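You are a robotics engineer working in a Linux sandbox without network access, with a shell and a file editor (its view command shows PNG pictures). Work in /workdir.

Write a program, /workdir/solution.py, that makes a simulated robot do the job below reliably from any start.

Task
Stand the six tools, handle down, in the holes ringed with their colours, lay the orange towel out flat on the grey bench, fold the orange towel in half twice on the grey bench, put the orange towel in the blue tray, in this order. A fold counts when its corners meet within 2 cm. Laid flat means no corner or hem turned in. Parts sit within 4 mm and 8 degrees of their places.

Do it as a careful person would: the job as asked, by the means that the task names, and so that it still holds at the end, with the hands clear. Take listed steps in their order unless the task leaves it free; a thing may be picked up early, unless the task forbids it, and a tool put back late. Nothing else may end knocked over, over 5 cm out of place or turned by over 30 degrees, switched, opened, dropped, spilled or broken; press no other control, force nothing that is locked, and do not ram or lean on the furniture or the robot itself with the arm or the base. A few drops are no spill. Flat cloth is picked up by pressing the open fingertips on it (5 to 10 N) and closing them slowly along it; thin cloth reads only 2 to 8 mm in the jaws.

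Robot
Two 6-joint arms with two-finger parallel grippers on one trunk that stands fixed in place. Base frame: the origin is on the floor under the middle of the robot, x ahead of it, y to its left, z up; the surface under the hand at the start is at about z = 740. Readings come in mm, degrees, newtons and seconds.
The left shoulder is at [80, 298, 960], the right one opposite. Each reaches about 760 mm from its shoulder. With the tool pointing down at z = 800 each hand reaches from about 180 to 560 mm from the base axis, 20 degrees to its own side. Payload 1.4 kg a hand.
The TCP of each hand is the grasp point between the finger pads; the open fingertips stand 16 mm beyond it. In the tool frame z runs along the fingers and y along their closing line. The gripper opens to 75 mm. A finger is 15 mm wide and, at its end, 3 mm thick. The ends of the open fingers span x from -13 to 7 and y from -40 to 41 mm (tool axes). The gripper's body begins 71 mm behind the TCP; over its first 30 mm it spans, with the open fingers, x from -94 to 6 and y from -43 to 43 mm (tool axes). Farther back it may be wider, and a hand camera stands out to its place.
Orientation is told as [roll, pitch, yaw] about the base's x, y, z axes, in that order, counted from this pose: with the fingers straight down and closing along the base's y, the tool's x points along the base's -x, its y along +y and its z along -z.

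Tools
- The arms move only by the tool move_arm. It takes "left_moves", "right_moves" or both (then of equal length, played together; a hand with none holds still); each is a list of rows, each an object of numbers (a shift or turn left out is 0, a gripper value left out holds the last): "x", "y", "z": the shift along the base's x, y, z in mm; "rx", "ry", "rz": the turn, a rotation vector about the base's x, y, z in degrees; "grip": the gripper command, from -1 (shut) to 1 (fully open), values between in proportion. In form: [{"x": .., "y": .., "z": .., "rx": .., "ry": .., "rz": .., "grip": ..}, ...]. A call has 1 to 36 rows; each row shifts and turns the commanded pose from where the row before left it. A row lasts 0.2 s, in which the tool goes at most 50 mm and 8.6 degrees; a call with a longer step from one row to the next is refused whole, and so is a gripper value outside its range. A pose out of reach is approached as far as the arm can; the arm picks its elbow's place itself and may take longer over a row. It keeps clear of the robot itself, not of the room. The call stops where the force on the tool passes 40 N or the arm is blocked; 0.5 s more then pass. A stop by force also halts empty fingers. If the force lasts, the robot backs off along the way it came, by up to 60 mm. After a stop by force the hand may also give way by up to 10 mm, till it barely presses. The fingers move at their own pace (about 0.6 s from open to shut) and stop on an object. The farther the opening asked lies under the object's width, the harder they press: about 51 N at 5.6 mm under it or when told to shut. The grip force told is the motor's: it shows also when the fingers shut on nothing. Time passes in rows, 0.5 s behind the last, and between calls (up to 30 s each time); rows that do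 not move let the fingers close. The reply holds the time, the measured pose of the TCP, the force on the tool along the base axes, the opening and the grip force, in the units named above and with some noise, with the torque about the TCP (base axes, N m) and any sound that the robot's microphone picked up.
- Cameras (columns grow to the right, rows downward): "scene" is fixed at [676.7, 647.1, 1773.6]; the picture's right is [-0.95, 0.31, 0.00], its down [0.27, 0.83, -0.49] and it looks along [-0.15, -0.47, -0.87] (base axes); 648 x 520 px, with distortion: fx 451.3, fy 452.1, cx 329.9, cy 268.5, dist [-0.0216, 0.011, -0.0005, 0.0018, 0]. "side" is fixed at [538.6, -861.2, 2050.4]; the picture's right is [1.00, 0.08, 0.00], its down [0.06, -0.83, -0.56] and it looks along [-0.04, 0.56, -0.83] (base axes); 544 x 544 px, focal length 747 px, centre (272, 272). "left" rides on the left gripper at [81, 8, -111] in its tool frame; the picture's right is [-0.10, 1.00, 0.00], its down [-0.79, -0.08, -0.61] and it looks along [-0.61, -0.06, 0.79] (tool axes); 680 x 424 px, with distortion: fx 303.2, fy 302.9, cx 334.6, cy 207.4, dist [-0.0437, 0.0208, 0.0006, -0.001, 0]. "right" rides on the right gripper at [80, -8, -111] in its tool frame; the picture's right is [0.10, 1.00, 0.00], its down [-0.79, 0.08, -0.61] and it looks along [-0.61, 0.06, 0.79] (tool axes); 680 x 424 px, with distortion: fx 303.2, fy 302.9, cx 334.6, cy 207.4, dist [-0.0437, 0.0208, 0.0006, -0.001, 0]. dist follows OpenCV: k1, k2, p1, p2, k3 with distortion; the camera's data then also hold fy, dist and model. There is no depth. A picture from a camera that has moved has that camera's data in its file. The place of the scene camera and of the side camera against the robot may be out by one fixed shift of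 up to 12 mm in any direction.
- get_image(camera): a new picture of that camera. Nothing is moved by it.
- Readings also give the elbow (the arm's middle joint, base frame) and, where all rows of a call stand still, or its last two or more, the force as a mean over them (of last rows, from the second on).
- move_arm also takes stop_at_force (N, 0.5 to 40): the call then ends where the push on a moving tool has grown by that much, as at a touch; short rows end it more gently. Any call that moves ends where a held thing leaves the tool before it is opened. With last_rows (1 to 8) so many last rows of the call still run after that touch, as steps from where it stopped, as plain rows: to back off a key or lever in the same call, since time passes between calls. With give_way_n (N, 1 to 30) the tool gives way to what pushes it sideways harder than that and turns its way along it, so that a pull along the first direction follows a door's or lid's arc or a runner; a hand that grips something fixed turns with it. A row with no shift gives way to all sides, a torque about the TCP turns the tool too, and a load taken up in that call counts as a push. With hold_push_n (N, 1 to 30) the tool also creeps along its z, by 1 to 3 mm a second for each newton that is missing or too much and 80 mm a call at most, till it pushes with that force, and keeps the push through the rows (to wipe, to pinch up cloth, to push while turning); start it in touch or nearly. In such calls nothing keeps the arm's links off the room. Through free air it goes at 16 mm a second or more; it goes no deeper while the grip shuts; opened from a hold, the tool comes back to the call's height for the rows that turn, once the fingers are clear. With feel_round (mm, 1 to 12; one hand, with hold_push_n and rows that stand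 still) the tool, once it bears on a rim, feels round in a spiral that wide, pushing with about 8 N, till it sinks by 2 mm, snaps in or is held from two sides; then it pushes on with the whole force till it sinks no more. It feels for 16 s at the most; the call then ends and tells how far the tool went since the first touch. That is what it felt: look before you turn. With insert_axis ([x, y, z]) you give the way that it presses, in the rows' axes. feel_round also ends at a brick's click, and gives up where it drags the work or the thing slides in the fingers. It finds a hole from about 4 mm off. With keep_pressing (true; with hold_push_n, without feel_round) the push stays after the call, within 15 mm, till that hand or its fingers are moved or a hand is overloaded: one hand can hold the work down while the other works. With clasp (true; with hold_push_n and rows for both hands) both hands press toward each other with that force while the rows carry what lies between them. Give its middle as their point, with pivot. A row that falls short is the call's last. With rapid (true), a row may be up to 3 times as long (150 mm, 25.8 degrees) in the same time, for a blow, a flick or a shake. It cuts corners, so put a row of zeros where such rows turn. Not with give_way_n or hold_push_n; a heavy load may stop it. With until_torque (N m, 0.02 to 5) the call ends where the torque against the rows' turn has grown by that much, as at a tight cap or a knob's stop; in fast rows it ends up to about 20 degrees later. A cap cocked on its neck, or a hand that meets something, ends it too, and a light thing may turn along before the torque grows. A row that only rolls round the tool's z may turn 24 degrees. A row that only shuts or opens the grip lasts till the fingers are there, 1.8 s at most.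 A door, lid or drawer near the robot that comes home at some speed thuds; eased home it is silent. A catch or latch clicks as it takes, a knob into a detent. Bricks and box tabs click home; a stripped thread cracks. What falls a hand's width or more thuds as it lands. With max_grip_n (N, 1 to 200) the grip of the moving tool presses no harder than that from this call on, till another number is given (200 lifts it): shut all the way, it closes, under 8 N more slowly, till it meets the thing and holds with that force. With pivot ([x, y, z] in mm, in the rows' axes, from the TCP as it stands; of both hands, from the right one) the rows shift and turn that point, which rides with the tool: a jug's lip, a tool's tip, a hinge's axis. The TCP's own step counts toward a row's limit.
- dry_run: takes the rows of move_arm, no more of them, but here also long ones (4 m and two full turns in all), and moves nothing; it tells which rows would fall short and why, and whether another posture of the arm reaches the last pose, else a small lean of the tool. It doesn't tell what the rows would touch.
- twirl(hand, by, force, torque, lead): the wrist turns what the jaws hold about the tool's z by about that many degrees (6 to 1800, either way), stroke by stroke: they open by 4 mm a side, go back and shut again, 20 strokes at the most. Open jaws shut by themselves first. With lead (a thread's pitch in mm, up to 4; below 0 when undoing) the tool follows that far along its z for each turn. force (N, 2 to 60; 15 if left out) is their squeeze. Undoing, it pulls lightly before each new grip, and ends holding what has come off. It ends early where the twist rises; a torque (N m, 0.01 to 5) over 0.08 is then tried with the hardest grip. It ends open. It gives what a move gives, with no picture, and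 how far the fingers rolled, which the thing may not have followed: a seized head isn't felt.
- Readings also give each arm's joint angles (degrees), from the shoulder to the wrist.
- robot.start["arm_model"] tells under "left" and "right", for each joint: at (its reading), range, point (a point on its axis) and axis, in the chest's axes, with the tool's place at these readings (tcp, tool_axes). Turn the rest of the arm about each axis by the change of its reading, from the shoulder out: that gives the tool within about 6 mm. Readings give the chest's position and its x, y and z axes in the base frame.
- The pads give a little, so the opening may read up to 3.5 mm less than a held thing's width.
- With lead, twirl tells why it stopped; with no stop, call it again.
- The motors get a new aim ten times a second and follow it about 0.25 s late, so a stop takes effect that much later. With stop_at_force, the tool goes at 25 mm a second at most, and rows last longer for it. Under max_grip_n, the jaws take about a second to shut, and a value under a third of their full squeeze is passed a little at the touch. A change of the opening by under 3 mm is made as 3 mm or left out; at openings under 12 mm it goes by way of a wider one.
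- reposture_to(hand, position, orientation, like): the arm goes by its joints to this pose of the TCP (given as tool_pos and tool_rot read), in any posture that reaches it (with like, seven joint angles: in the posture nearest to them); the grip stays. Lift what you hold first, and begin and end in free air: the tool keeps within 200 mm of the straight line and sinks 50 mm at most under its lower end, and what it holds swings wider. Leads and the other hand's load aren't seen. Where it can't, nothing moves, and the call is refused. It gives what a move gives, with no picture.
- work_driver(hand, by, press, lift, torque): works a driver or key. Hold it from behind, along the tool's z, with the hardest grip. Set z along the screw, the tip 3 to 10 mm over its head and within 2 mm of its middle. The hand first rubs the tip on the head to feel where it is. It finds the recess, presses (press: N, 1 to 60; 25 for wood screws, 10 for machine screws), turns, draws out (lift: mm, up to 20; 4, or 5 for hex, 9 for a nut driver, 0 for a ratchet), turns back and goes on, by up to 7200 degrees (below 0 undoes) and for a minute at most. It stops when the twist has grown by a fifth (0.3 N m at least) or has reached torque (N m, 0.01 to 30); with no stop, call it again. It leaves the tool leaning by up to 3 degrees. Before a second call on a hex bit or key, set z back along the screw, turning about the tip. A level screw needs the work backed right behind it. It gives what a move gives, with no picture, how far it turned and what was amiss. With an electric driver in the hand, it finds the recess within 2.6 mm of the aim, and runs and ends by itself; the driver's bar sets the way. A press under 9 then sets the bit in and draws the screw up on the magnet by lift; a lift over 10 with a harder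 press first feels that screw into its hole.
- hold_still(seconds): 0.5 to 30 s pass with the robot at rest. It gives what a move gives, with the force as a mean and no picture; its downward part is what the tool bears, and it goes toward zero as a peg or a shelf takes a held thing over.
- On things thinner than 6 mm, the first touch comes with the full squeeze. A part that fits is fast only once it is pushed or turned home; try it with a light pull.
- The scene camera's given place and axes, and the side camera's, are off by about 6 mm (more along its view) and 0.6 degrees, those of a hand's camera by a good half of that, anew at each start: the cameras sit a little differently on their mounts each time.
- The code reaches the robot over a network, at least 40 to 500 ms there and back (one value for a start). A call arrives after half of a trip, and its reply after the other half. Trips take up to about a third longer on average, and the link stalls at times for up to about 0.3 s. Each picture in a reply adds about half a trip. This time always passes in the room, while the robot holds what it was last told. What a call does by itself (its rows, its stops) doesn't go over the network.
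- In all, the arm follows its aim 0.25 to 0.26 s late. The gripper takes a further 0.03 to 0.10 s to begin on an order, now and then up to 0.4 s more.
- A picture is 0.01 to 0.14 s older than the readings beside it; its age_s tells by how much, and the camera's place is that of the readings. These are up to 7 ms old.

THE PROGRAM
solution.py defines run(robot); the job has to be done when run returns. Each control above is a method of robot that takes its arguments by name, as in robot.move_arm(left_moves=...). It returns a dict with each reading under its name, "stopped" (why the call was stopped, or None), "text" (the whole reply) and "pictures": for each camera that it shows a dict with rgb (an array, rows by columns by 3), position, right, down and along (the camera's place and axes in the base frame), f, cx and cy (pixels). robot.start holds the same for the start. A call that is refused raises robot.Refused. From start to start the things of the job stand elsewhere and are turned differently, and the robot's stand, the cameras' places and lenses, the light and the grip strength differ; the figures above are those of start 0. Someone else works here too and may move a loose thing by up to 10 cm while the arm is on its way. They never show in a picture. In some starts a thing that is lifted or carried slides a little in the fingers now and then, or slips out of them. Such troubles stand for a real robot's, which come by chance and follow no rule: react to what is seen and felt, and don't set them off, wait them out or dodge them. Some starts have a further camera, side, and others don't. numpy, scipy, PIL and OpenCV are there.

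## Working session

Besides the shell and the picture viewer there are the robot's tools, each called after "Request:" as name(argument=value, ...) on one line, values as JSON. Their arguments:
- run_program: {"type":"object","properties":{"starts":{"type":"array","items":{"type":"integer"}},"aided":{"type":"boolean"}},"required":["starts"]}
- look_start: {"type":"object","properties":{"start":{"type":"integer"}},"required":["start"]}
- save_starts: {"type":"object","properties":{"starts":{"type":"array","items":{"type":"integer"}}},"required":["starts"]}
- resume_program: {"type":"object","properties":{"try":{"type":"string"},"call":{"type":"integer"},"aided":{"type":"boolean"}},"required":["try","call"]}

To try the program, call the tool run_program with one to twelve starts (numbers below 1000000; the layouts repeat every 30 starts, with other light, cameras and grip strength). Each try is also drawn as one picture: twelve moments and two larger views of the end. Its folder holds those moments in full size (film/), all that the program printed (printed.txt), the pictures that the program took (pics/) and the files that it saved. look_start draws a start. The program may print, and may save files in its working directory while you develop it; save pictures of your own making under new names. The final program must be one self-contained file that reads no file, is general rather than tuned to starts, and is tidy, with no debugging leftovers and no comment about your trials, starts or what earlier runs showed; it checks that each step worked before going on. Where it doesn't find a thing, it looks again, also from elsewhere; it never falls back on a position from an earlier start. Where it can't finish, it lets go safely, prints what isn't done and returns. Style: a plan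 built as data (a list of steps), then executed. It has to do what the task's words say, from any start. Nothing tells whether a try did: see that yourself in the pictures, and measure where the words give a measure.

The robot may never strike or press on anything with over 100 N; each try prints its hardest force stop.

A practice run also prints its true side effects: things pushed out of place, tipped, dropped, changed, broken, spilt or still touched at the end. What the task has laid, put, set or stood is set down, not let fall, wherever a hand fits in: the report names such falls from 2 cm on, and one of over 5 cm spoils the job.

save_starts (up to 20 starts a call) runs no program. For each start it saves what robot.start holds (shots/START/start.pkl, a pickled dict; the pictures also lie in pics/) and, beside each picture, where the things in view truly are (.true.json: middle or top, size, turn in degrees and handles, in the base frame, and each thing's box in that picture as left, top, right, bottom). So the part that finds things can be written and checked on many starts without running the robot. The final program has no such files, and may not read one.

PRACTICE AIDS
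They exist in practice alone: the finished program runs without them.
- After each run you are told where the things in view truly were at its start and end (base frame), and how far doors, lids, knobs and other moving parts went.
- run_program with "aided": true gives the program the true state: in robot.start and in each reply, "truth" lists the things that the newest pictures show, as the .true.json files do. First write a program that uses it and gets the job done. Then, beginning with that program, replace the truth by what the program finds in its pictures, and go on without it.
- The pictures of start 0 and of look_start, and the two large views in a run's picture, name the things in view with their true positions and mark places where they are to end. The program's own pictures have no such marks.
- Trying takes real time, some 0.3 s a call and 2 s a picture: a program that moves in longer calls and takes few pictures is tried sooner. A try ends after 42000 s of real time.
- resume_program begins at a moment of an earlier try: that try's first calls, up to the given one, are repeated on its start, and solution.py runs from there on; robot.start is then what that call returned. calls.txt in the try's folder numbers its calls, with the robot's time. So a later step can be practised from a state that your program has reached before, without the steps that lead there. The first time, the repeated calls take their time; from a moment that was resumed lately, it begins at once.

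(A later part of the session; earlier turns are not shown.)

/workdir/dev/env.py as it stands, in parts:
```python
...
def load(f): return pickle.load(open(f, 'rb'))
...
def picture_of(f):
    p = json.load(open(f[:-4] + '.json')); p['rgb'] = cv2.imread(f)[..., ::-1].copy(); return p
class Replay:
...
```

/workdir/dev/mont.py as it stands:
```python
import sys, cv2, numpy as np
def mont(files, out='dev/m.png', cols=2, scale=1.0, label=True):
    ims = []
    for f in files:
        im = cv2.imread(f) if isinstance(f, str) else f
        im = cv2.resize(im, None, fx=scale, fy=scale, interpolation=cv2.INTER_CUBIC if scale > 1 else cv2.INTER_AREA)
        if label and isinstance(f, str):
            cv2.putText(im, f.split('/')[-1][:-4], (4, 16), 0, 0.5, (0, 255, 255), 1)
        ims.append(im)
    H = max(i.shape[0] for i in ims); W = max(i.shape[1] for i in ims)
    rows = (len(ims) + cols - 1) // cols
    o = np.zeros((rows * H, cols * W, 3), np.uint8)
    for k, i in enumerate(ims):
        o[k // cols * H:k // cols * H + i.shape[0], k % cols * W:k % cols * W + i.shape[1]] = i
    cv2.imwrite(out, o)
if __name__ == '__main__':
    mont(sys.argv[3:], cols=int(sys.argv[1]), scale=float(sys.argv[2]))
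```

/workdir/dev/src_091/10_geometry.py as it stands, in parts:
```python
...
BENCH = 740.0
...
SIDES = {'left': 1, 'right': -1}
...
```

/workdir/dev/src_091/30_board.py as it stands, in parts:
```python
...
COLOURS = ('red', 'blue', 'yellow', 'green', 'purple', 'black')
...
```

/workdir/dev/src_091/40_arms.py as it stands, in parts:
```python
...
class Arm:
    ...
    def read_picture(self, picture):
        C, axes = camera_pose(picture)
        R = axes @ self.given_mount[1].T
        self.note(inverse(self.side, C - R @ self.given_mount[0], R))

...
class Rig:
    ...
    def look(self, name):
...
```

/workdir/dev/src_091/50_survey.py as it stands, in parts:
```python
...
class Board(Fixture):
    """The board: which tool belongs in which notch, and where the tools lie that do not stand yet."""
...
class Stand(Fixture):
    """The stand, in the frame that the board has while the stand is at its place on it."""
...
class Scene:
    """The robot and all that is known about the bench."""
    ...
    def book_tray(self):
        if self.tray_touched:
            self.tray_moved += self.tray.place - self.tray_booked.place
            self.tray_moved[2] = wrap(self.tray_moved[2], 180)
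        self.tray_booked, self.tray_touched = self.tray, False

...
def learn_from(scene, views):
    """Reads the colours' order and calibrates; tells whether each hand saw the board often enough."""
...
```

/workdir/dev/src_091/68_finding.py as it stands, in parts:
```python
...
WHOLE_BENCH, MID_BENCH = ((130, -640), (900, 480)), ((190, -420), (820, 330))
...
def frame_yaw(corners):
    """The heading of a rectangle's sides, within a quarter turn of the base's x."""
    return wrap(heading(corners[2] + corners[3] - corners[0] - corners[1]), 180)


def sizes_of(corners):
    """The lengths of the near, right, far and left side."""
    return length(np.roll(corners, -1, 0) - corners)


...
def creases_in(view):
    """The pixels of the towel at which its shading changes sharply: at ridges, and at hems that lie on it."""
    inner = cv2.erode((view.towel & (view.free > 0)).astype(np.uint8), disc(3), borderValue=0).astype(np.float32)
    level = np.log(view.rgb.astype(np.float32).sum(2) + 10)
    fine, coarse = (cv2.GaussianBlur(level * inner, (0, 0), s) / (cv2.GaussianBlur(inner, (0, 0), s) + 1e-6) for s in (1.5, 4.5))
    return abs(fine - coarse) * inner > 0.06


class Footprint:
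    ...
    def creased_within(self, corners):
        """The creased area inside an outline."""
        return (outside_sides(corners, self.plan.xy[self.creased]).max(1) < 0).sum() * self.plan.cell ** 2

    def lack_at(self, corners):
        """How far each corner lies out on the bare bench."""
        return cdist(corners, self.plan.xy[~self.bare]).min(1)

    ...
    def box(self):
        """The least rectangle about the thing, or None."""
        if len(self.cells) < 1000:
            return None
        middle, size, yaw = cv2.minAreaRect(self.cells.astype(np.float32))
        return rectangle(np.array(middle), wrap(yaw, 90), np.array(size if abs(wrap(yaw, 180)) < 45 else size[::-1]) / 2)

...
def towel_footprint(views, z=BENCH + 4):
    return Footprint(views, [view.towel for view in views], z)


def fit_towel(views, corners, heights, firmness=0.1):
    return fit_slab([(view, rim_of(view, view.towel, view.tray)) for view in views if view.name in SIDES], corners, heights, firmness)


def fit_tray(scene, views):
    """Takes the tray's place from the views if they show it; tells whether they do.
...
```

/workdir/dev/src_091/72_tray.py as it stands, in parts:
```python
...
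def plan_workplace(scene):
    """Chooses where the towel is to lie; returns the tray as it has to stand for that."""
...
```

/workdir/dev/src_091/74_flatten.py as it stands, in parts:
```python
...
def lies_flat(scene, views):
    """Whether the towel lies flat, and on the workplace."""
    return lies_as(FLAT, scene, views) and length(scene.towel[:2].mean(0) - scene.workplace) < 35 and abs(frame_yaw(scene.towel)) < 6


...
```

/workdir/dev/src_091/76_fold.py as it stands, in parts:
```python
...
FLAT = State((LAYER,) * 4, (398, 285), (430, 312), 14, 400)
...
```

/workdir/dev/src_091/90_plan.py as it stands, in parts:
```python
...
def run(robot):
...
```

View /workdir/dev/m.png

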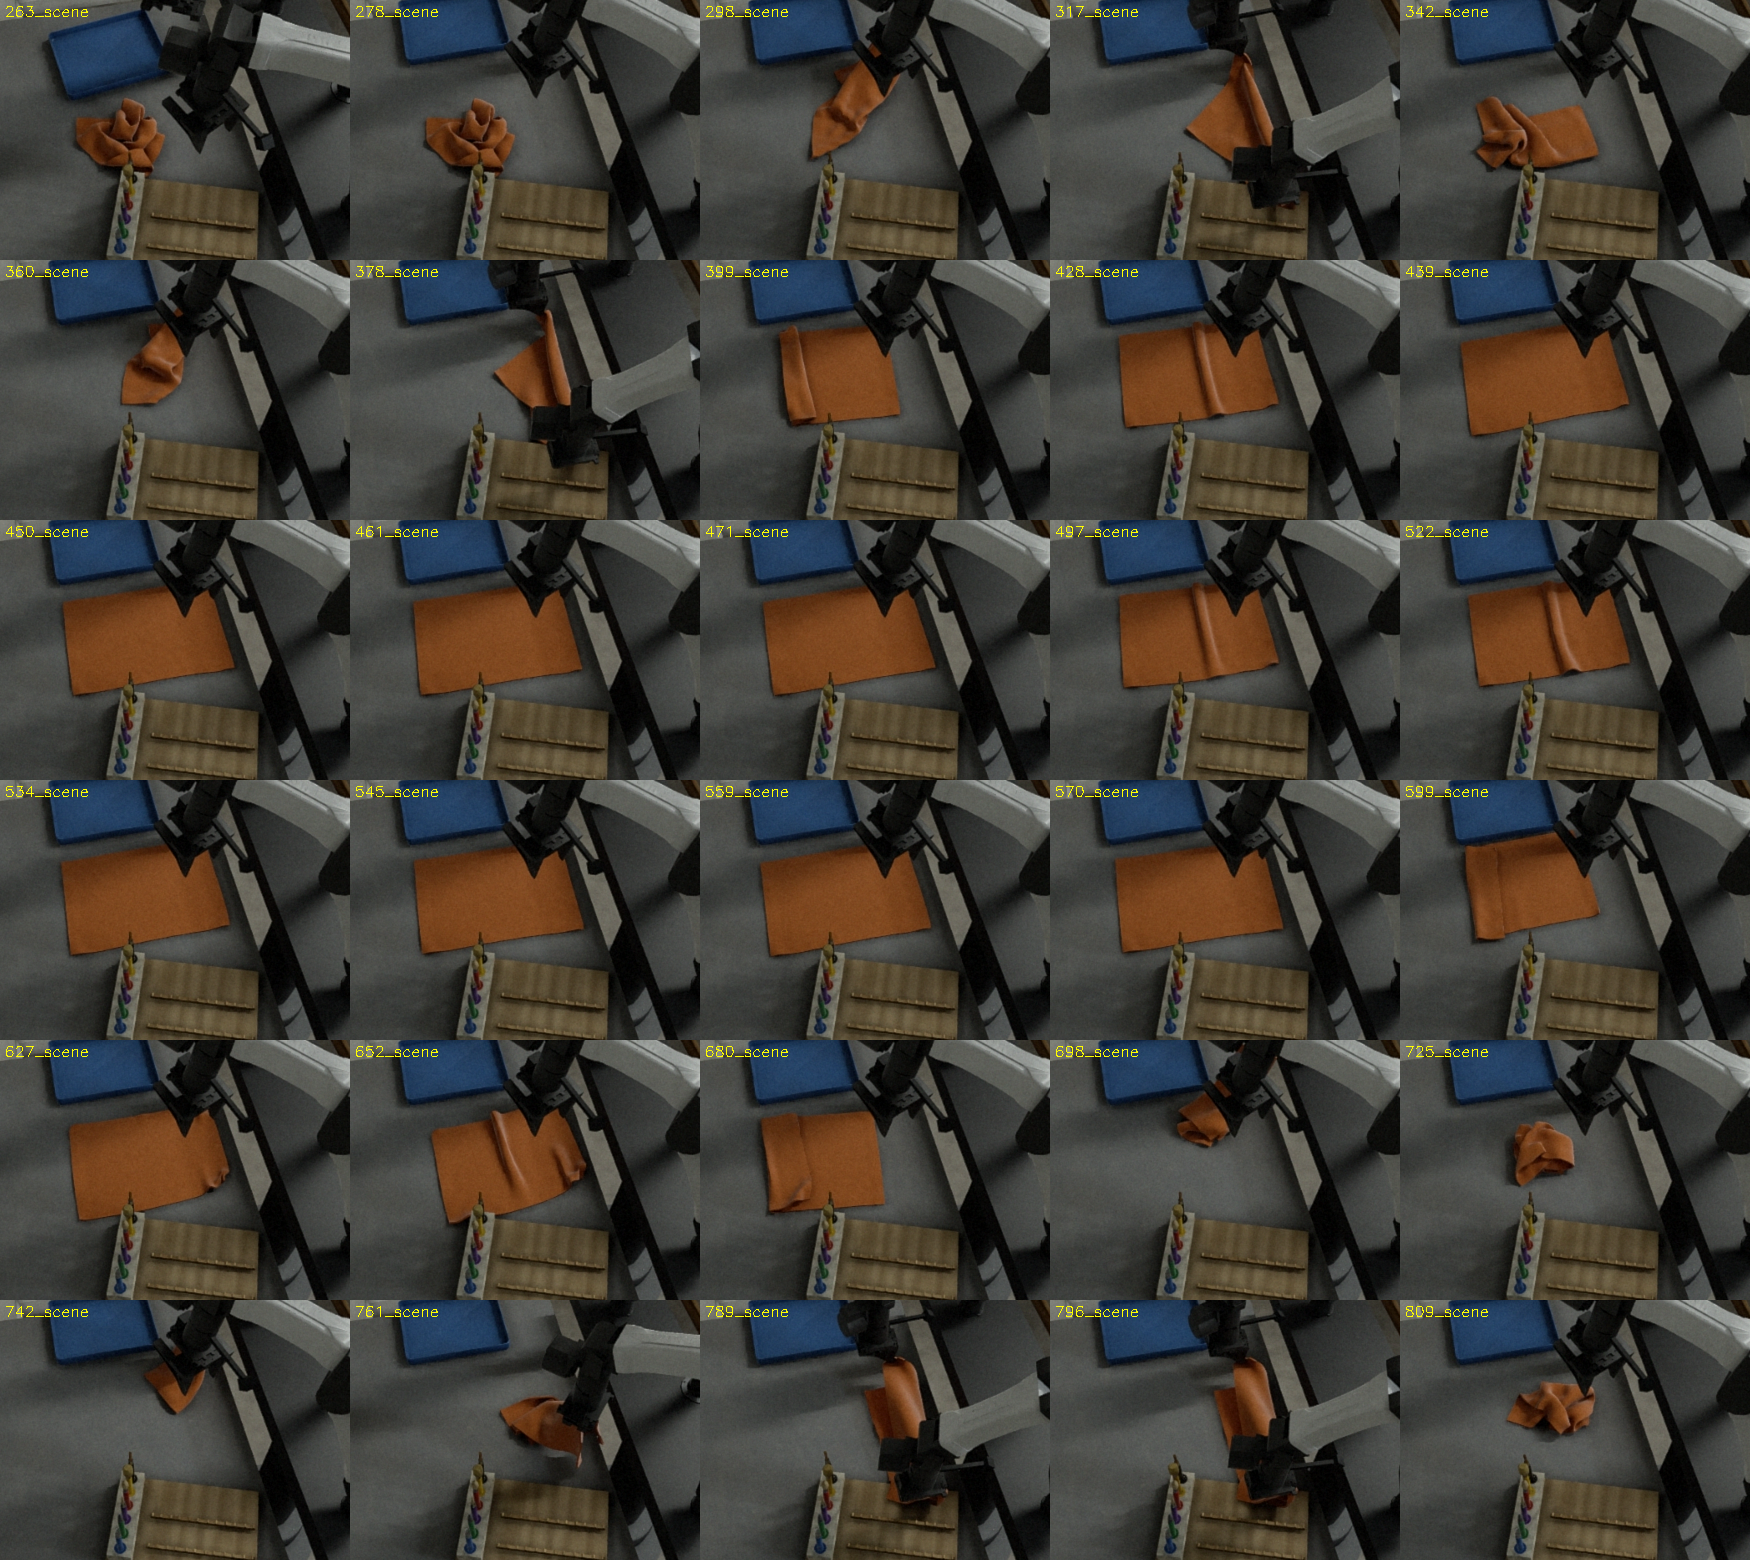

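```bash
cd /workdir/dev; cat > rp.py <<'E'
from env import *
import env
env.CORNERS = lambda: ''
env.STACK = lambda: ''
env.TRUTH = lambda *a: None
env._STATE = {'n': 0, 'truth': {}}
def num(f): return int(os.path.basename(f).split('_')[0])
def cam(f): return os.path.basename(f)[:-4].split('_')[-1]
def scene_of(run):
    r = Replay.__new__(Replay)
    n = run.split('start')[1]
    r.start = load('/workdir/shots/%s/start.pkl' % n)
    r.all = sorted([f for f in glob.glob('/workdir/runs/%s/pics/*.png' % run) if num(f)], key=num)
    r.files = list(r.all)
    scene = Scene(r); rig = scene.rig
    cache = '/tmp/scene_%s.pkl' % run
    if os.path.exists(cache):
        e, rig.fixed, bp, notches, rings = load(cache)
        for k in e: rig.arms[k].errors = e[k]
        scene.board, scene.stand = Board(bp, notches), Stand(bp, rings)
    else:
        views = []
        while True:
            # survey: fixed, left, rights, lefts; the last left before the next right is the hover
            if cam(r.files[1]) == 'right' and cam(r.files[0]) == 'left' and len(views) > 6: break
            views.append(rig.look(cam(r.files[0])))
        log, env.LOG = env.LOG, lambda *a: None
        learn_from(scene, views); env.LOG = log
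        pickle.dump(({k: a.errors for k, a in rig.arms.items()}, rig.fixed, scene.board.pose, scene.board.notches, scene.stand.rings), open(cache, 'wb'))
    scene.board.lying = {}; scene.stand.filled = set(COLOURS)
    return r, scene
def views_at(r, scene, numbers, bounds=MID_BENCH):
    fs = [f for f in r.all if num(f) in numbers]
    for f in fs:
        if cam(f) in SIDES: scene.rig.arms[cam(f)].read_picture(picture_of(f))
    r.files = list(fs)
    return [look(scene, cam(f), bounds) for f in fs]
def overviews(r):
    "numbers of the pictures of each overview of both hands"
    out = []
    for k, f in enumerate(r.all):
        if cam(f) == 'scene' and k > 2 and cam(r.all[k-1]) == 'right' and cam(r.all[k-2]) == 'left' and num(f) - num(r.all[k-2]) == 2:
            out.append([num(f)-2, num(f)-1, num(f)] + ([num(f)+1] if k + 1 < len(r.all) and cam(r.all[k+1]) == 'side' else []))
    return out
E
cat > r29.py <<'E'
from rp import *
r, scene = scene_of('091_start29')
for ns in overviews(r):
    if 430 < ns[2] < 640:
        print(ns); vs = views_at(r, scene, ns)
        if scene.tray is None: fit_tray(scene, vs[1:3]); scene.book_tray(); plan_workplace(scene)
        print(lies_flat(scene, vs), frame_yaw(scene.towel))
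        if ns[2] == 461:
            ims=[]
            for v in vs[:2]:
                im=v.rgb.copy(); im[creases_in(v)]=(0,255,0); im[v.free==0]//=3
                for c in cv2.findContours(v.towel.astype(np.uint8),0,1)[0]: cv2.drawContours(im,[c],0,(255,255,255),1)
                ims+=[v.rgb[...,::-1],im[...,::-1]]
            mont(ims,'m.png',2)
E
python3 r29.py
```

```text
[437, 438, 439, 440]
   tray rs [ 516.9 -431.8] 0.92 [ 48. 296. 256. 328.] 1.0
workplace [ 245.  -105.9] 71.1 -309.79 moved [0. 0. 0.] None
  slab [[244, 33], [248, -261], [664, -251], [654, 49]] [417. 295. 410. 302.] 0.95 lack [9.1 9.7 6.1 2.9] creased 2532.0 
False 1.8391389352939882
[448, 449, 450, 451]
  slab [[232, 40], [237, -253], [658, -251], [650, 47]] [421. 294. 418. 299.] 0.91 lack [ 9.8 10.1  6.9  2.3] creased 2064.0 
False 0.6550956074651566
[459, 460, 461, 462]
  slab [[239, 45], [240, -251], [657, -256], [655, 49]] [417. 297. 416. 306.] 0.84 lack [10.7  9.1 10.1  5.3] creased 2116.0 
False -0.135689529431815
[469, 470, 471, 472]
  slab [[229, 41], [239, -255], [658, -256], [648, 51]] [419. 297. 419. 308.] 0.78 lack [11.6  8.6 10.6  5.4] creased 2308.0 
False 0.6162592575615093
[495, 496, 497, 498]
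  slab [[244, 44], [247, -258], [638, -268], [647, 29]] [392. 303. 403. 298.] 0.91 lack [18.4  7.7  7.3  4.8] creased 9436.0 
False -1.7920548399560516
[520, 521, 522, 523]
  slab [[237, 34], [240, -265], [642, -276], [633, 25]] [401. 300. 396. 303.] 0.87 lack [15.2  9.9  9.3  2.2] creased 9852.0 
False -1.4164454669521689
[532, 533, 534, 535]
  slab [[237, 34], [250, -264], [664, -257], [654, 46]] [414. 299. 418. 304.] 0.8 lack [15.2  8.7 11.8  2.5] creased 2524.0 
False 1.2740401835988564
[543, 544, 545, 546]
  slab [[231, 43], [234, -253], [654, -257], [651, 39]] [421. 297. 420. 298.] 0.89 lack [12.6 10.3  9.1  1.8] creased 2076.0 
False -0.5217800608792089
[557, 558, 559, 560]
  slab [[237, 41], [250, -257], [666, -252], [654, 48]] [416. 299. 418. 300.] 0.91 lack [13.   9.2  9.7  2.4] creased 2148.0 
False 0.8742381001034971
[568, 569, 570, 571]
  slab [[235, 43], [229, -252], [651, -259], [650, 40]] [422. 297. 415. 300.] 0.93 lack [10.   9.9  6.3  2.2] creased 2280.0 
False -0.7208267481433381
[597, 598, 599, 600]
  slab [[312, -10], [328, -309], [658, -300], [642, 0]] [330. 299. 330. 300.] 0.84 lack [ 3.7  3.7 10.8  0.8] creased 7532.0 
False 1.7276781697430579
[625, 626, 627, 628]
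  slab [[233, 54], [238, -243], [643, -227], [639, 69]] [405. 299. 406. 297.] 0.88 lack [37.5  6.7  5.1  3.4] creased 2608.0 
False 2.1613909550100487
```

View /workdir/dev/m.png

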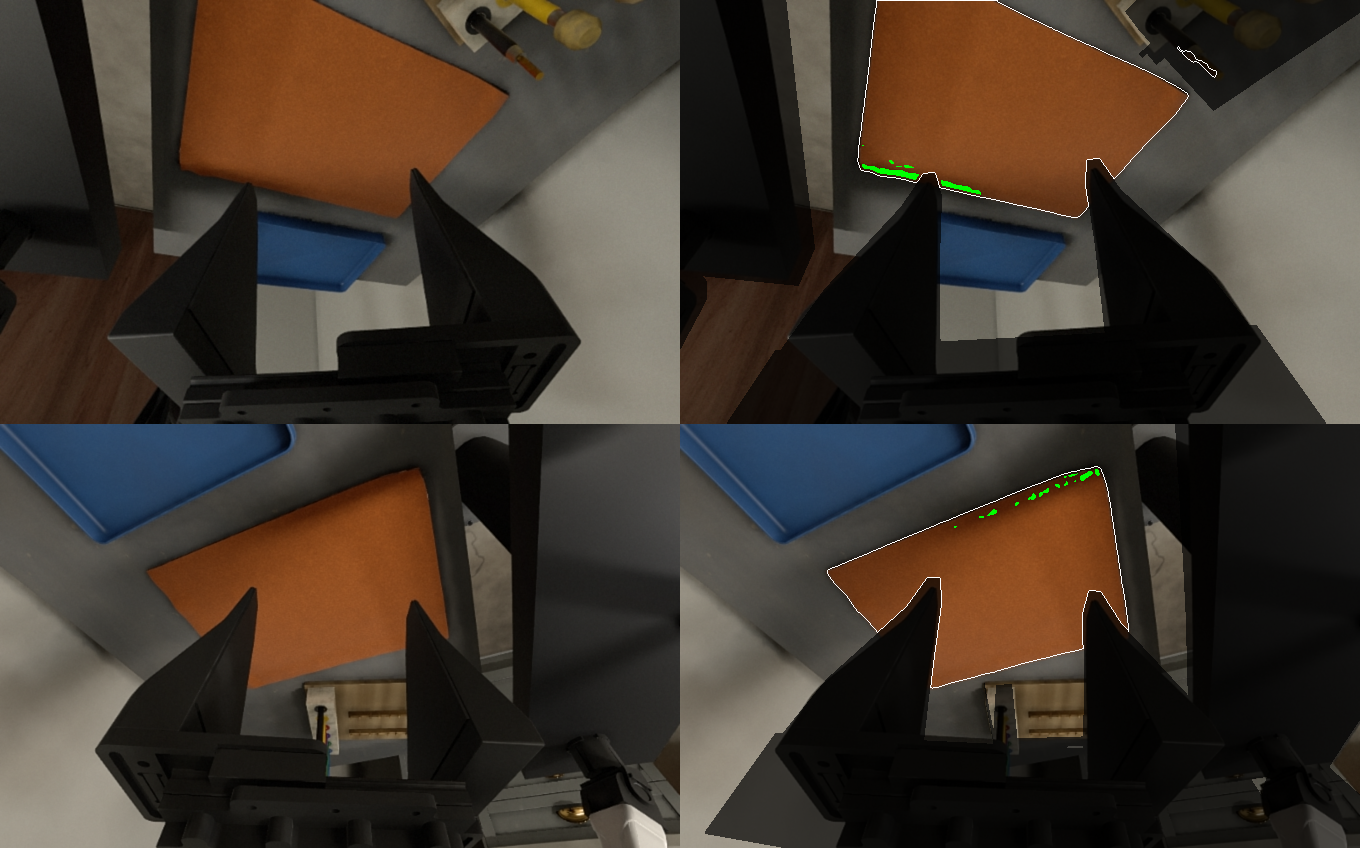

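```bash
cd /workdir/dev; cat > rflat.py <<'E'
from rp import *
import env
env.LOG = lambda *a: None
for s in sys.argv[1:]:
    r, scene = scene_of('091_start' + s)
    for ns in overviews(r):
        im = cv2.imread([f for f in r.all if num(f) == ns[2]][0]).astype(int)
        if ((im[110:370,170:520,2] - im[110:370,170:520,0]) > 45).sum() < 9500: continue
        vs = views_at(r, scene, ns)
        fp = towel_footprint(vs, BENCH + 3); box = fp.box()
        if box is None or fp.area < 0.88 * 408 * 298: continue
        c, _, share = fit_towel(vs, box, FLAT.heights, 0.08)
        sizes = sizes_of(c); lack = fp.lack_at(c); cr = fp.creased_within(c)
        geo = (sizes[1::2] > 398).all() and (sizes[::2] > 285).all() and lack.max() < 14 and share > .68
        print(s, ns[2], sizes.round(), round(share, 2), lack.round(), cr, 'GEO' if geo else '', 'CREASEFAIL' if geo and cr >= 400 else '', flush=True)
E
(python3 rflat.py 21 22 23 24 > /tmp/f1.txt 2>&1 &) ; (python3 rflat.py 25 26 27 28 > /tmp/f2.txt 2>&1 &); ls ../runs/091_start29/pics | grep png | awk -F_ '$1>470 && $1<500'; cat src/65_reach.py; cd ..; python3 dev/mont.py 2 1 runs/091_start29/pics/469_left.png runs/091_start29/pics/472_side.png $(ls runs/091_start29/pics/*.png | awk -F/ '{split($4,a,"_"); if (a[1]>472 && a[1]<494) print}')
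```

```text
471_scene.png
472_side.png
474_left.png
481_right.png
495_left.png
496_right.png
497_scene.png
498_side.png


# ---------------------------------------------------------------- choosing poses and ways that are clear

ROOM_WANTED, SLACK_WANTED = 9.0, 7.0


def tips_at(point, R):
    """The pose in which the ends of the fingers are at this point, with their lowest corner at its height."""
    return point - 16 * R[:, 2] + 7 * abs(R[2, 0]) * UP, R


def tips_of(pose):
    return pose[0] - tips_at(np.zeros(3), pose[1])[0]


def yaw_of(R):
    """The heading that the hand has once it is set upright."""
    return wrap(heading((swing_onto(R[:, 2], -UP) @ R)[:, 1]) - 90)


def cheapest(scene, arm, options, opening, other, lifts=(0,), but=None):
    """The cost and pose of the best of the options (cost, pose); want of reach or room, at each of the lifts, adds to the cost."""
    best = (np.inf, None)
    for cost, pose in sorted(options, key=lambda option: option[0]):
        if cost >= best[0]:
            break
        cost += 10 * max(SLACK_WANTED - min(arm.slack(raised(pose, lift)) for lift in lifts), 0) ** 1.5
        cost += 6 * max(abs(arm.joints_for(pose)[4]) - 55, 0)
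        if cost < best[0]:
            cost += 6 * max(ROOM_WANTED - min(scene.room(arm, raised(pose, lift), opening, other, but) for lift in lifts), 0) ** 1.5
            best = min(best, (cost, pose), key=lambda b: b[0])
    return best


def nearest_pose(scene, arm, point, R, opening, other=None, last=None, most_change=180):
    """The cost and pose with the fingertips at the point that is turned least from R, and from the last one, yet in reach and clear."""
    out, options = heading(point - arm_base(arm.side)), []
    for lean in range(-16, 90, 8):
        for roll in (0, -15, 15, -30, 30):
            tilt = turn(roll * along(out)) @ turn(-lean * along(out + 90))
            for swerve in range(-90, 91, 15):
                axes = tilt @ rz(swerve) @ R
                change = 0 if last is None else np.degrees(np.arccos(np.clip((np.trace(axes @ last.T) - 1) / 2, -1, 1)))
                cost = abs(swerve) + 0.5 * abs(lean) + 0.8 * abs(roll) + 0.3 * change + 4 * max(change - most_change, 0)
                options.append((cost, tips_at(point, axes)))
    return cheapest(scene, arm, options, opening, other)


def free_pose(scene, arm, *wish):
    cost, pose = nearest_pose(scene, arm, *wish)
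    if cost > 400:
        raise Failure('the %s hand has no room or reach there' % arm.name)
    return pose


def find_way(scene, goals, openings):
    """The room to spare and the waypoints of a way that is high and wide enough to be clear."""
    rig = scene.rig
    widths = {arm: max(arm.width, openings.get(arm, 0)) for arm in goals}
    best = (-np.inf, None)
    for height, apart in ((70, 0), (70, 50), (130, 0), (130, 60), (200, 0), (200, 100), (270, 0), (270, 140)):
        paths = {arm: [] for arm in goals}
        for arm, goal in goals.items():
            other = rig.other(arm)
            for pose, beside in ((arm.pose, other.pose), (goal, goals.get(other, other.pose))):
                tips = tips_of(pose)
                away = apart * along(heading(tips - tips_of(beside))) * (length(tips - tips_of(beside)) < 350)
                paths[arm].append(nearest_pose(scene, arm, at_height(tips + away, max(tips[2], BENCH + height)), pose[1], widths[arm])[1])
            paths[arm].append(goal)
        poses = {arm: [forward(arm.side, arm.true_joints(q)) for q in track] for arm, track in rig.tracks(paths, 160, straight=False).items()}
        rooms = [min(scene.room(arm, poses[arm][k], widths[arm], poses[rig.other(arm)][k] if len(goals) > 1 else rig.other(arm).pose)
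                     for arm in goals) for k in range(len(next(iter(poses.values()))))]
        best = max(best, (min(rooms) - min(rooms[0], rooms[-1], 2 * ROOM_WANTED), paths), key=lambda b: b[0])
        if best[0] > -3:
            break
    LOG('   travel', height, apart, best[0], min(rooms))
    return best


def travel(scene, goals, openings=None, rest=3):
    """Takes hands to their goals; if there is no clear way, empty hands first go to their rest, one after the other."""
    rig, openings = scene.rig, openings or {}
    spare, paths = find_way(scene, goals, openings)
    idle = [arm for arm in rig.arms.values() if not is_holding(arm)]
    while spare < -12 and idle:
        ways = {arm: find_way(scene, {arm: rest_pose(arm)}, {}) for arm in idle}
        arm = max(idle, key=lambda arm: ways[arm][0])
        idle.remove(arm)
        rig.move(ways[arm][1], straight=False, rest=2)
        spare, paths = find_way(scene, goals, openings)
    if spare < -25:
        raise Failure('there is no clear way for the arms')
    arrived = rig.move(paths, straight=False, openings=openings, rest=rest)
    if not arrived and 'held thing left' in rig.stopped:
        arrived = rig.move(find_way(scene, goals, openings)[1], straight=False, openings=openings, rest=rest)
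    if not arrived or rest and any(length(arm.pose[0] - goal[0]) > 70 for arm, goal in goals.items()):
        raise Failure('an arm does not get through')


def free_poses(scene, places, last, most_change=180):
    """Free poses for hands that are to be at their places at the same time; last gives both hands' poses before."""
    poses = dict(last)
    for checked in (False, True) if len(places) > 1 else (True,):
        for arm, place in places.items():
            poses[arm] = free_pose(scene, arm, *place, arm.width, poses[scene.rig.other(arm)] if checked else None, last[arm][1], most_change)
    return poses


def carry(scene, ways, speed=130.0, rest=1):
    """Takes the fingertips straight through points, each with the axes that the hand should have there."""
    rig = scene.rig
    last = {arm: arm.pose for arm in rig.arms.values()}
    ways = {arm: [(tips_of(arm.pose), arm.pose[1])] + way for arm, way in ways.items()}
    paths = {arm: [] for arm in ways}
    for k in range(1, len(next(iter(ways.values())))):
        steps = 1 + bool(speed) * int(max(max(length(way[k][0] - way[k - 1][0]) / 110, length(turn_of(way[k][1] @ way[k - 1][1].T)) / 40)
                                          for way in ways.values()))
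        for share in np.arange(1, steps + 1) / steps:
            last = free_poses(scene, {arm: pose_between(way[k - 1], way[k], share) for arm, way in ways.items()}, last, 180 if speed else 17)
            for arm in ways:
                paths[arm].append(last[arm])
    LOG('   carry', {arm.name[0]: ' '.join('%d/%d/%d/%d' % (yaw_of(p[1]), np.degrees(np.arccos(np.clip(-p[1][2, 2], -1, 1))), arm.slack(p), scene.room(arm, p, arm.width, paths[rig.other(arm)][k] if len(paths) > 1 else None)) for k, p in enumerate(path)) for arm, path in paths.items()})
    return rig.move(paths, speed, rest=rest)
```

View /workdir/dev/m.png

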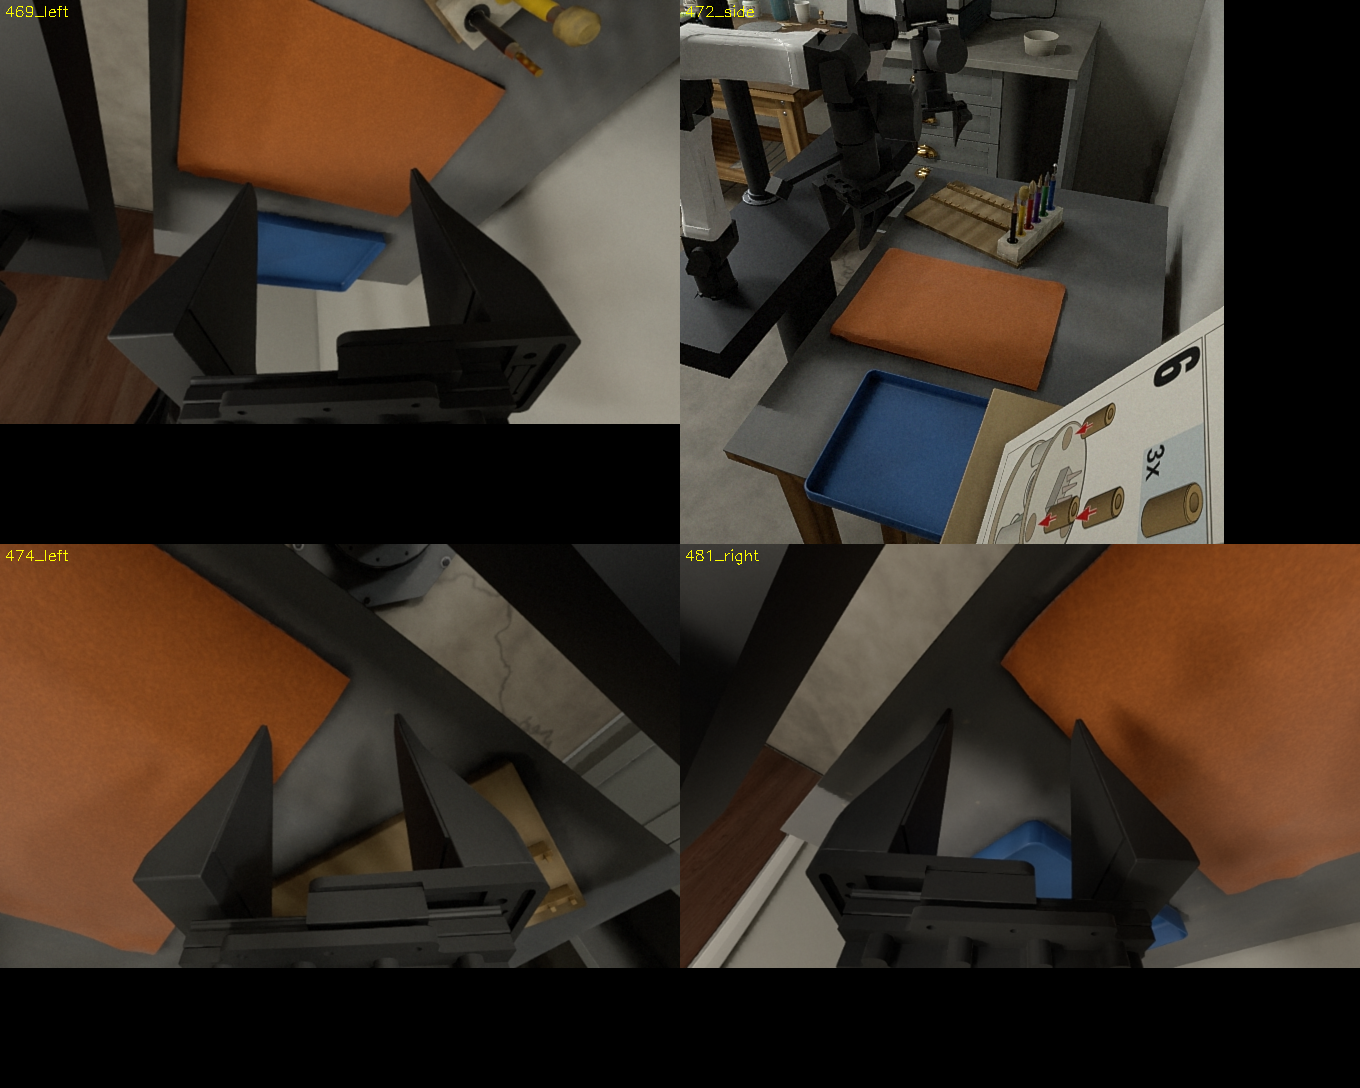

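```bash
sleep 45; cat /tmp/f1.txt /tmp/f2.txt; cd /workdir/dev; cat src/70_cloth.py
```

```text
21 367 [293. 385. 265. 404.] 0.81 [12.  6.  1.  3.] 5776.0  
21 379 [293. 414. 296. 403.] 0.81 [ 6. 11.  8.  2.] 184.0 GEO 
21 384 [292. 415. 297. 404.] 0.81 [ 6. 11. 10.  2.] 232.0 GEO 
21 1001 [290. 415. 291. 404.] 0.91 [11.  7.  8.  1.] 1036.0 GEO CREASEFAIL
21 1012 [295. 419. 297. 417.] 0.98 [7. 8. 6. 1.] 152.0 GEO 
21 1017 [295. 419. 296. 417.] 0.98 [6. 8. 6. 1.] 144.0 GEO 
25 356 [297. 385. 299. 401.] 0.94 [10.  5.  3.  7.] 10704.0  
25 368 [292. 417. 302. 397.] 0.87 [ 2. 10. 11.  4.] 3852.0  
25 380 [299. 416. 297. 424.] 0.98 [5. 7. 2. 8.] 272.0 GEO 
25 385 [299. 416. 297. 424.] 0.99 [3. 8. 3. 9.] 248.0 GEO 
26 327 [293. 403. 302. 398.] 0.96 [5. 9. 8. 4.] 3912.0  
26 338 [294. 419. 296. 416.] 0.99 [ 4. 10.  6.  5.] 244.0 GEO 
26 343 [296. 419. 295. 417.] 0.97 [ 5. 10.  6.  4.] 296.0 GEO 
26 618 [290. 416. 300. 415.] 1.0 [3. 5. 9. 1.] 40.0 GEO 
26 623 [292. 416. 302. 414.] 0.99 [3. 6. 5. 1.] 16.0 GEO 
26 867 [296. 409. 300. 415.] 0.95 [ 7. 18.  5.  2.] 1492.0  
26 879 [299. 413. 296. 410.] 0.93 [ 8. 22.  5.  1.] 180.0  
26 906 [297. 413. 302. 414.] 0.92 [ 3. 16.  4.  2.] 1076.0  
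26 918 [303. 407. 294. 412.] 0.92 [ 6. 18.  4.  1.] 124.0  
26 929 [300. 419. 294. 416.] 0.96 [ 3. 11.  5.  1.] 196.0 GEO 
26 934 [299. 418. 294. 416.] 0.98 [ 4. 11.  3.  1.] 244.0 GEO 


# ---------------------------------------------------------------- handling cloth

# A tip is pinched along its middle line, with the outer finger on the bench beside it.
TIP_OPENING, TIP_DEPTH = 60.0, 47.0
SLIDE_REACH = 612.0
ONE_LAYER = 5.6  # the most that a single layer reads in the jaws


def rub(rig, grips, opening, widths, force):
    """Presses the fingertips down while they go through these widths.

    From the opening to the last width, each hand goes from its first pose to its second."""
    aims = {}
    for arm, grip in grips.items():
        track = [arm.joints_for(raised(pose_between(*grip, (w - opening) / (widths[-1] - opening)), 1)) for w in np.append(widths[0], widths)]
        aims[arm] = [a + arm.lean_for(q, -(force + 0.3 * (k % 2)) * UP) for k, (a, q) in enumerate(zip(arm.aims(track), track))]
    return rig.play(aims, dict.fromkeys(grips, [None, None, *widths[1:]]), rest=3)


def pinch(rig, grips, opening, force=4.0):
    """Presses the open fingertips on the cloth, closes them slowly along it, and tells whether they hold some.

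    grips gives each arm's poses in touch with the bench, as it begins to close and as it ends."""
    poses = {arm: pose for arm, (pose, _) in grips.items()}
    rig.move({arm: [raised(pose, 24)] for arm, pose in poses.items()}, speed=110, openings=dict.fromkeys(grips, opening), rest=2)
    rig.settle({arm: raised(pose, 24) for arm, pose in poses.items()}, 1.6, 16 * UP, (1, 1, 0.3), tries=3)
    rig.move({arm: [raised(pose, 3)] for arm, pose in poses.items()}, speed=45, rest=1)
    LOG('  low', *[x for arm, pose in poses.items() for x in (tips_of(arm.pose) - tips_of(pose), arm.force)])
    for _ in range(3):
        if rub(rig, grips, opening, np.append(np.linspace(min(max(arm.width for arm in grips), opening), 13, 9), 0), force):
            break
    LOG('  shut', *[x for arm, (_, pose) in grips.items() for x in (tips_of(arm.pose) - tips_of(pose), arm.force, arm.width)], CORNERS())
    return all(map(is_holding, grips))


def slide(scene, strokes, force=1.5):
    """Presses the shut fingertips lightly on the cloth and slides them; strokes lists each hand's points, with the axes that it should have there."""
    rig, stages = scene.rig, []
    poses = {arm: tips_at(*strokes[arm][0]) if arm in strokes else arm.pose for arm in rig.arms.values()}
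    for places in zip(*strokes.values()):
        poses = free_poses(scene, dict(zip(strokes, places)), poses)
        stages.append({arm: poses[arm] for arm in strokes})
    LOG('   stages', {arm.name[0]: ' '.join('%d/%d/%d/%d' % (yaw_of(p[1]), np.degrees(np.arccos(np.clip(-p[1][2, 2], -1, 1))), arm.slack(p), scene.room(arm, p, 0, s.get(rig.other(arm)))) for s in stages for p in [s[arm]]) for arm in strokes})
    first, last = stages[0], stages[-1]
    travel(scene, {arm: raised(pose, 32) for arm, pose in first.items()}, dict.fromkeys(first, 0), rest=2)
    rig.settle({arm: raised(pose, 24) for arm, pose in first.items()}, 3.0, 16 * UP, (1, 1, 0.3), tries=2)
    rig.move({arm: [raised(pose, -2)] for arm, pose in first.items()}, speed=45, rest=3, push=-force * UP)
    LOG('  pressed', force, *[x for arm, pose in first.items() for x in (arm.name[0], tips_of(arm.pose) - tips_of(pose), arm.force)], CORNERS())
    offsets = {arm: tips_of(arm.pose) - tips_of(pose) for arm, pose in first.items()}
    leads = dict.fromkeys(first, np.zeros(3))
    for stage in stages[1:] + [last] * 5:
        rig.move({arm: [(p + offsets[arm] + leads[arm], R)] for arm, (p, R) in stage.items()}, speed=45, rest=2, push=-force * UP)
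        misses = {arm: at_height(tips_of(pose) + offsets[arm] - tips_of(arm.pose), 0) for arm, pose in stage.items()}
        LOG('  slid', *[x for arm in stage for x in (arm.name[0], 'miss', tips_of(stage[arm]) + offsets[arm] - tips_of(arm.pose), arm.force)], CORNERS())
        if stage is last:
            misses = {arm: miss for arm, miss in misses.items() if miss @ unit(strokes[arm][-1][0] - strokes[arm][-2][0]) > 3}
        if not misses:
            break
        leads.update({arm: leads[arm] + miss * min(1.2 if stage is last else 0.7, 9 / length(miss)) for arm, miss in misses.items()})
    rig.move({arm: [raised(arm.pose, 45)] for arm in first}, speed=80, rest=0)


def check_holding(arms):
    for arm in arms:
        if not is_holding(arm):
            raise Failure('the towel is not in the %s hand' % arm.name)


def carry_cloth(scene, ways, speed=130.0, rest=1):
    done = carry(scene, ways, speed, rest)
    check_holding(ways)
    if not done:
        raise Failure('the arms were stopped: %s' % scene.rig.stopped)


def draw(scene, ways, speed=130.0, rest=1):
    """Takes held tips through points, each given against the workplace with the heading in which the cloth runs from the hand."""
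    origin = at_height(scene.workplace, BENCH)
    carry_cloth(scene, {arm: [(origin + point, rz(inward) @ scene.holds[arm]) for point, inward in way] for arm, way in ways.items()}, speed, rest)


def let_go(scene, ways, opening):
    """Opens the hands while they take their first step, and moves them on; ways lists each hand's shifts from where it is."""
    rig = scene.rig
    poses = {arm: arm.pose for arm in ways}
    rig.move({arm: [shifted(poses[arm], way[0])] for arm, way in ways.items()}, speed=60, openings=dict.fromkeys(ways, opening), rest=3)
    carry(scene, {arm: [(tips_of(poses[arm]) + shift, poses[arm][1]) for shift in way[1:]] for arm, way in ways.items()}, speed=90, rest=0)


def tip_pose(scene, arm, tip):
    """The cost and pose for pinching a tip, best with the hand's front toward its own side of the cloth, and never across the tray's wall."""
    point = tip.point + (TIP_DEPTH - TIP_OPENING / 2) * along(tip.inward) + floor_under(scene, tip.point) * UP
    swerves = [swerve for swerve in (*range(-50, 51, 10), *range(130, 231, 10))
               if scene.tray.gap(point + np.outer(np.linspace(-36, 36, 9), along(tip.inward + swerve))).min() > 14]
    options = [(abs(wrap(swerve, 180)) + 30 * (swerve > 90) + 0.4 * abs(lean), tips_at(point, hand_axes(tip.inward + 90 * arm.side + swerve, lean)))
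               for swerve in swerves for lean in (0, 8, 16, 22, 28, 33, 38, 43, -8, -16)]
    return cheapest(scene, arm, options, TIP_OPENING, scene.rig.other(arm).pose, (0, 70))


def floor_under(scene, point):
    """The height above the bench of what lies under a point."""
    on_board = (abs(scene.board.to_local(point)[:2]) < BOARD_HALF).all()
    return BOARD_TOP if on_board else TRAY_FLOOR * (abs(scene.tray.to_local(point)[:2]) < TRAY_HALF).all()


def reach_tip(scene, arm, tip):
    cost, pose = tip_pose(scene, arm, tip)
    if cost > 160:
        raise Failure('the %s hand cannot get at the towel' % arm.name)
    return pose


def sight_tip(scene, arm, tip):
    """Takes the open hand over a tip, and returns the tip as the hand sees it from there."""
    first = tip
    for _ in range(3):
        travel(scene, {arm: raised(reach_tip(scene, arm, tip), 70)}, {arm: TIP_OPENING}, rest=4)
        if tip.flaw == SHAPELESS:
            break
        view = look(scene, arm.name)
        DUMP('tip', [view])
        footprint, sought = towel_footprint([view]), tip
        tip = footprint.tip_near(sought.point, 35) or footprint.end_toward(first.inward + 180, first.point, 0.6)
        LOG('  tip', arm.name, *sought, 'seen', *tip, CORNERS())
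        if length(tip.point - sought.point) < 40:
            break
    return tip


def note_hold(scene, arm, pose, inward):
    scene.holds[arm] = hand_axes(90 * arm.side + wrap(yaw_of(pose[1]) - inward + 90, 180))


def take_tip(scene, arm, tip):
    """Pinches a tip, harder if the first pinch misses, and lifts it a little; tells whether it was a clean corner."""
    for force in (2.5 if tip.flaw == SHAPELESS else 4.0, 8.0):
        tip = sight_tip(scene, arm, tip)
        pose = reach_tip(scene, arm, tip)
        if length(turn_of(pose[1] @ arm.pose[1].T)) > 25:
            travel(scene, {arm: raised(pose, 70)}, rest=0)
        if pinch(scene.rig, {arm: (pose, shifted(pose, 8 * along(tip.inward)))}, TIP_OPENING, force):
            carry(scene, {arm: [(tips_of(pose) + 45 * UP + 20 * along(tip.inward), pose[1])]})
            if is_holding(arm):
                break
        LOG('TROUBLE missed', CORNERS())
    check_holding([arm])
    note_hold(scene, arm, pose, tip.inward)
    return tip.flaw < 0.3 and arm.width < ONE_LAYER


def put_down(scene):
    """Lets go of any cloth; if it is lifted, it is first hung over the middle of the bench and lowered there or, failing that, where it is."""
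    rig = scene.rig
    arms = [arm for arm in rig.arms.values() if is_holding(arm)]
    if not arms:
        return
    both, ways = len(arms) == 2, {}
    for arm in arms:
        place, R = at_height(scene.workplace + [205, 135 * arm.side * both], BENCH + 30), hand_axes(yaw_of(arm.pose[1]))
        ways[arm] = [(place + (270 if both else 400) * UP, R), (place, R)]
    try:
        if max(tips_of(arm.pose)[2] for arm in arms) > BENCH + 35:
            if not both:
                travel(scene, {rig.other(arms[0]): rest_pose(rig.other(arms[0]))}, rest=0)
            carry(scene, ways, speed=110)
        let_go(scene, dict.fromkeys(arms, [8 * UP, 110 * UP]), 45)
    except Failure as failure:
        rig.say('Lowering the towel where it is: %s' % failure)
        LOG('TROUBLE put down', failure)
        drops = {arm: next((drop for drop in range(5, 500, 5) if scene.room(arm, raised(arm.pose, -drop), 45) < 20), 5) - 5 for arm in arms}
        rig.move({arm: [raised(arm.pose, -drop)] for arm, drop in drops.items()}, speed=80)
        rig.grip(arms, [45] * 3)
```

```bash
cd /workdir/dev; cat > y6.py <<'E'
import sys, glob, os, cv2
from mont import mont
def num(f): return int(os.path.basename(f).split('_')[0])
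def timed(run):
    fs = sorted([f for f in glob.glob('/workdir/runs/%s/pics/*.png' % run) if num(f)], key=num)
    ts = [float(l.split()[1]) for l in open('/workdir/runs/%s/calls.txt' % run) if 'get_image' in l]
    return list(zip(ts, fs))
if __name__ == '__main__':
    run = '091_start' + sys.argv[1]; cams = sys.argv[2].split(','); ims = []
    for span in sys.argv[3:]:
        a, b = map(float, span.split('-'))
        for t, f in timed(run):
            if a <= t <= b and f[:-4].split('_')[-1] in cams:
                im = cv2.imread(f)
                im = cv2.resize(im[110:370,170:520],None,fx=1.15,fy=1.15) if 'scene' in f else cv2.resize(im, None, fx=.7, fy=.7, interpolation=cv2.INTER_AREA)[:300]
                cv2.putText(im, '%d s %s' % (t, os.path.basename(f)[:-4]), (4, 16), 0, 0.5, (0, 255, 255), 1); ims.append(im)
    mont(ims, out='m.png', cols=4)
E
python3 y6.py 27 left,right,scene 2312-2360 4264-4309
```

```text
(no output)
```

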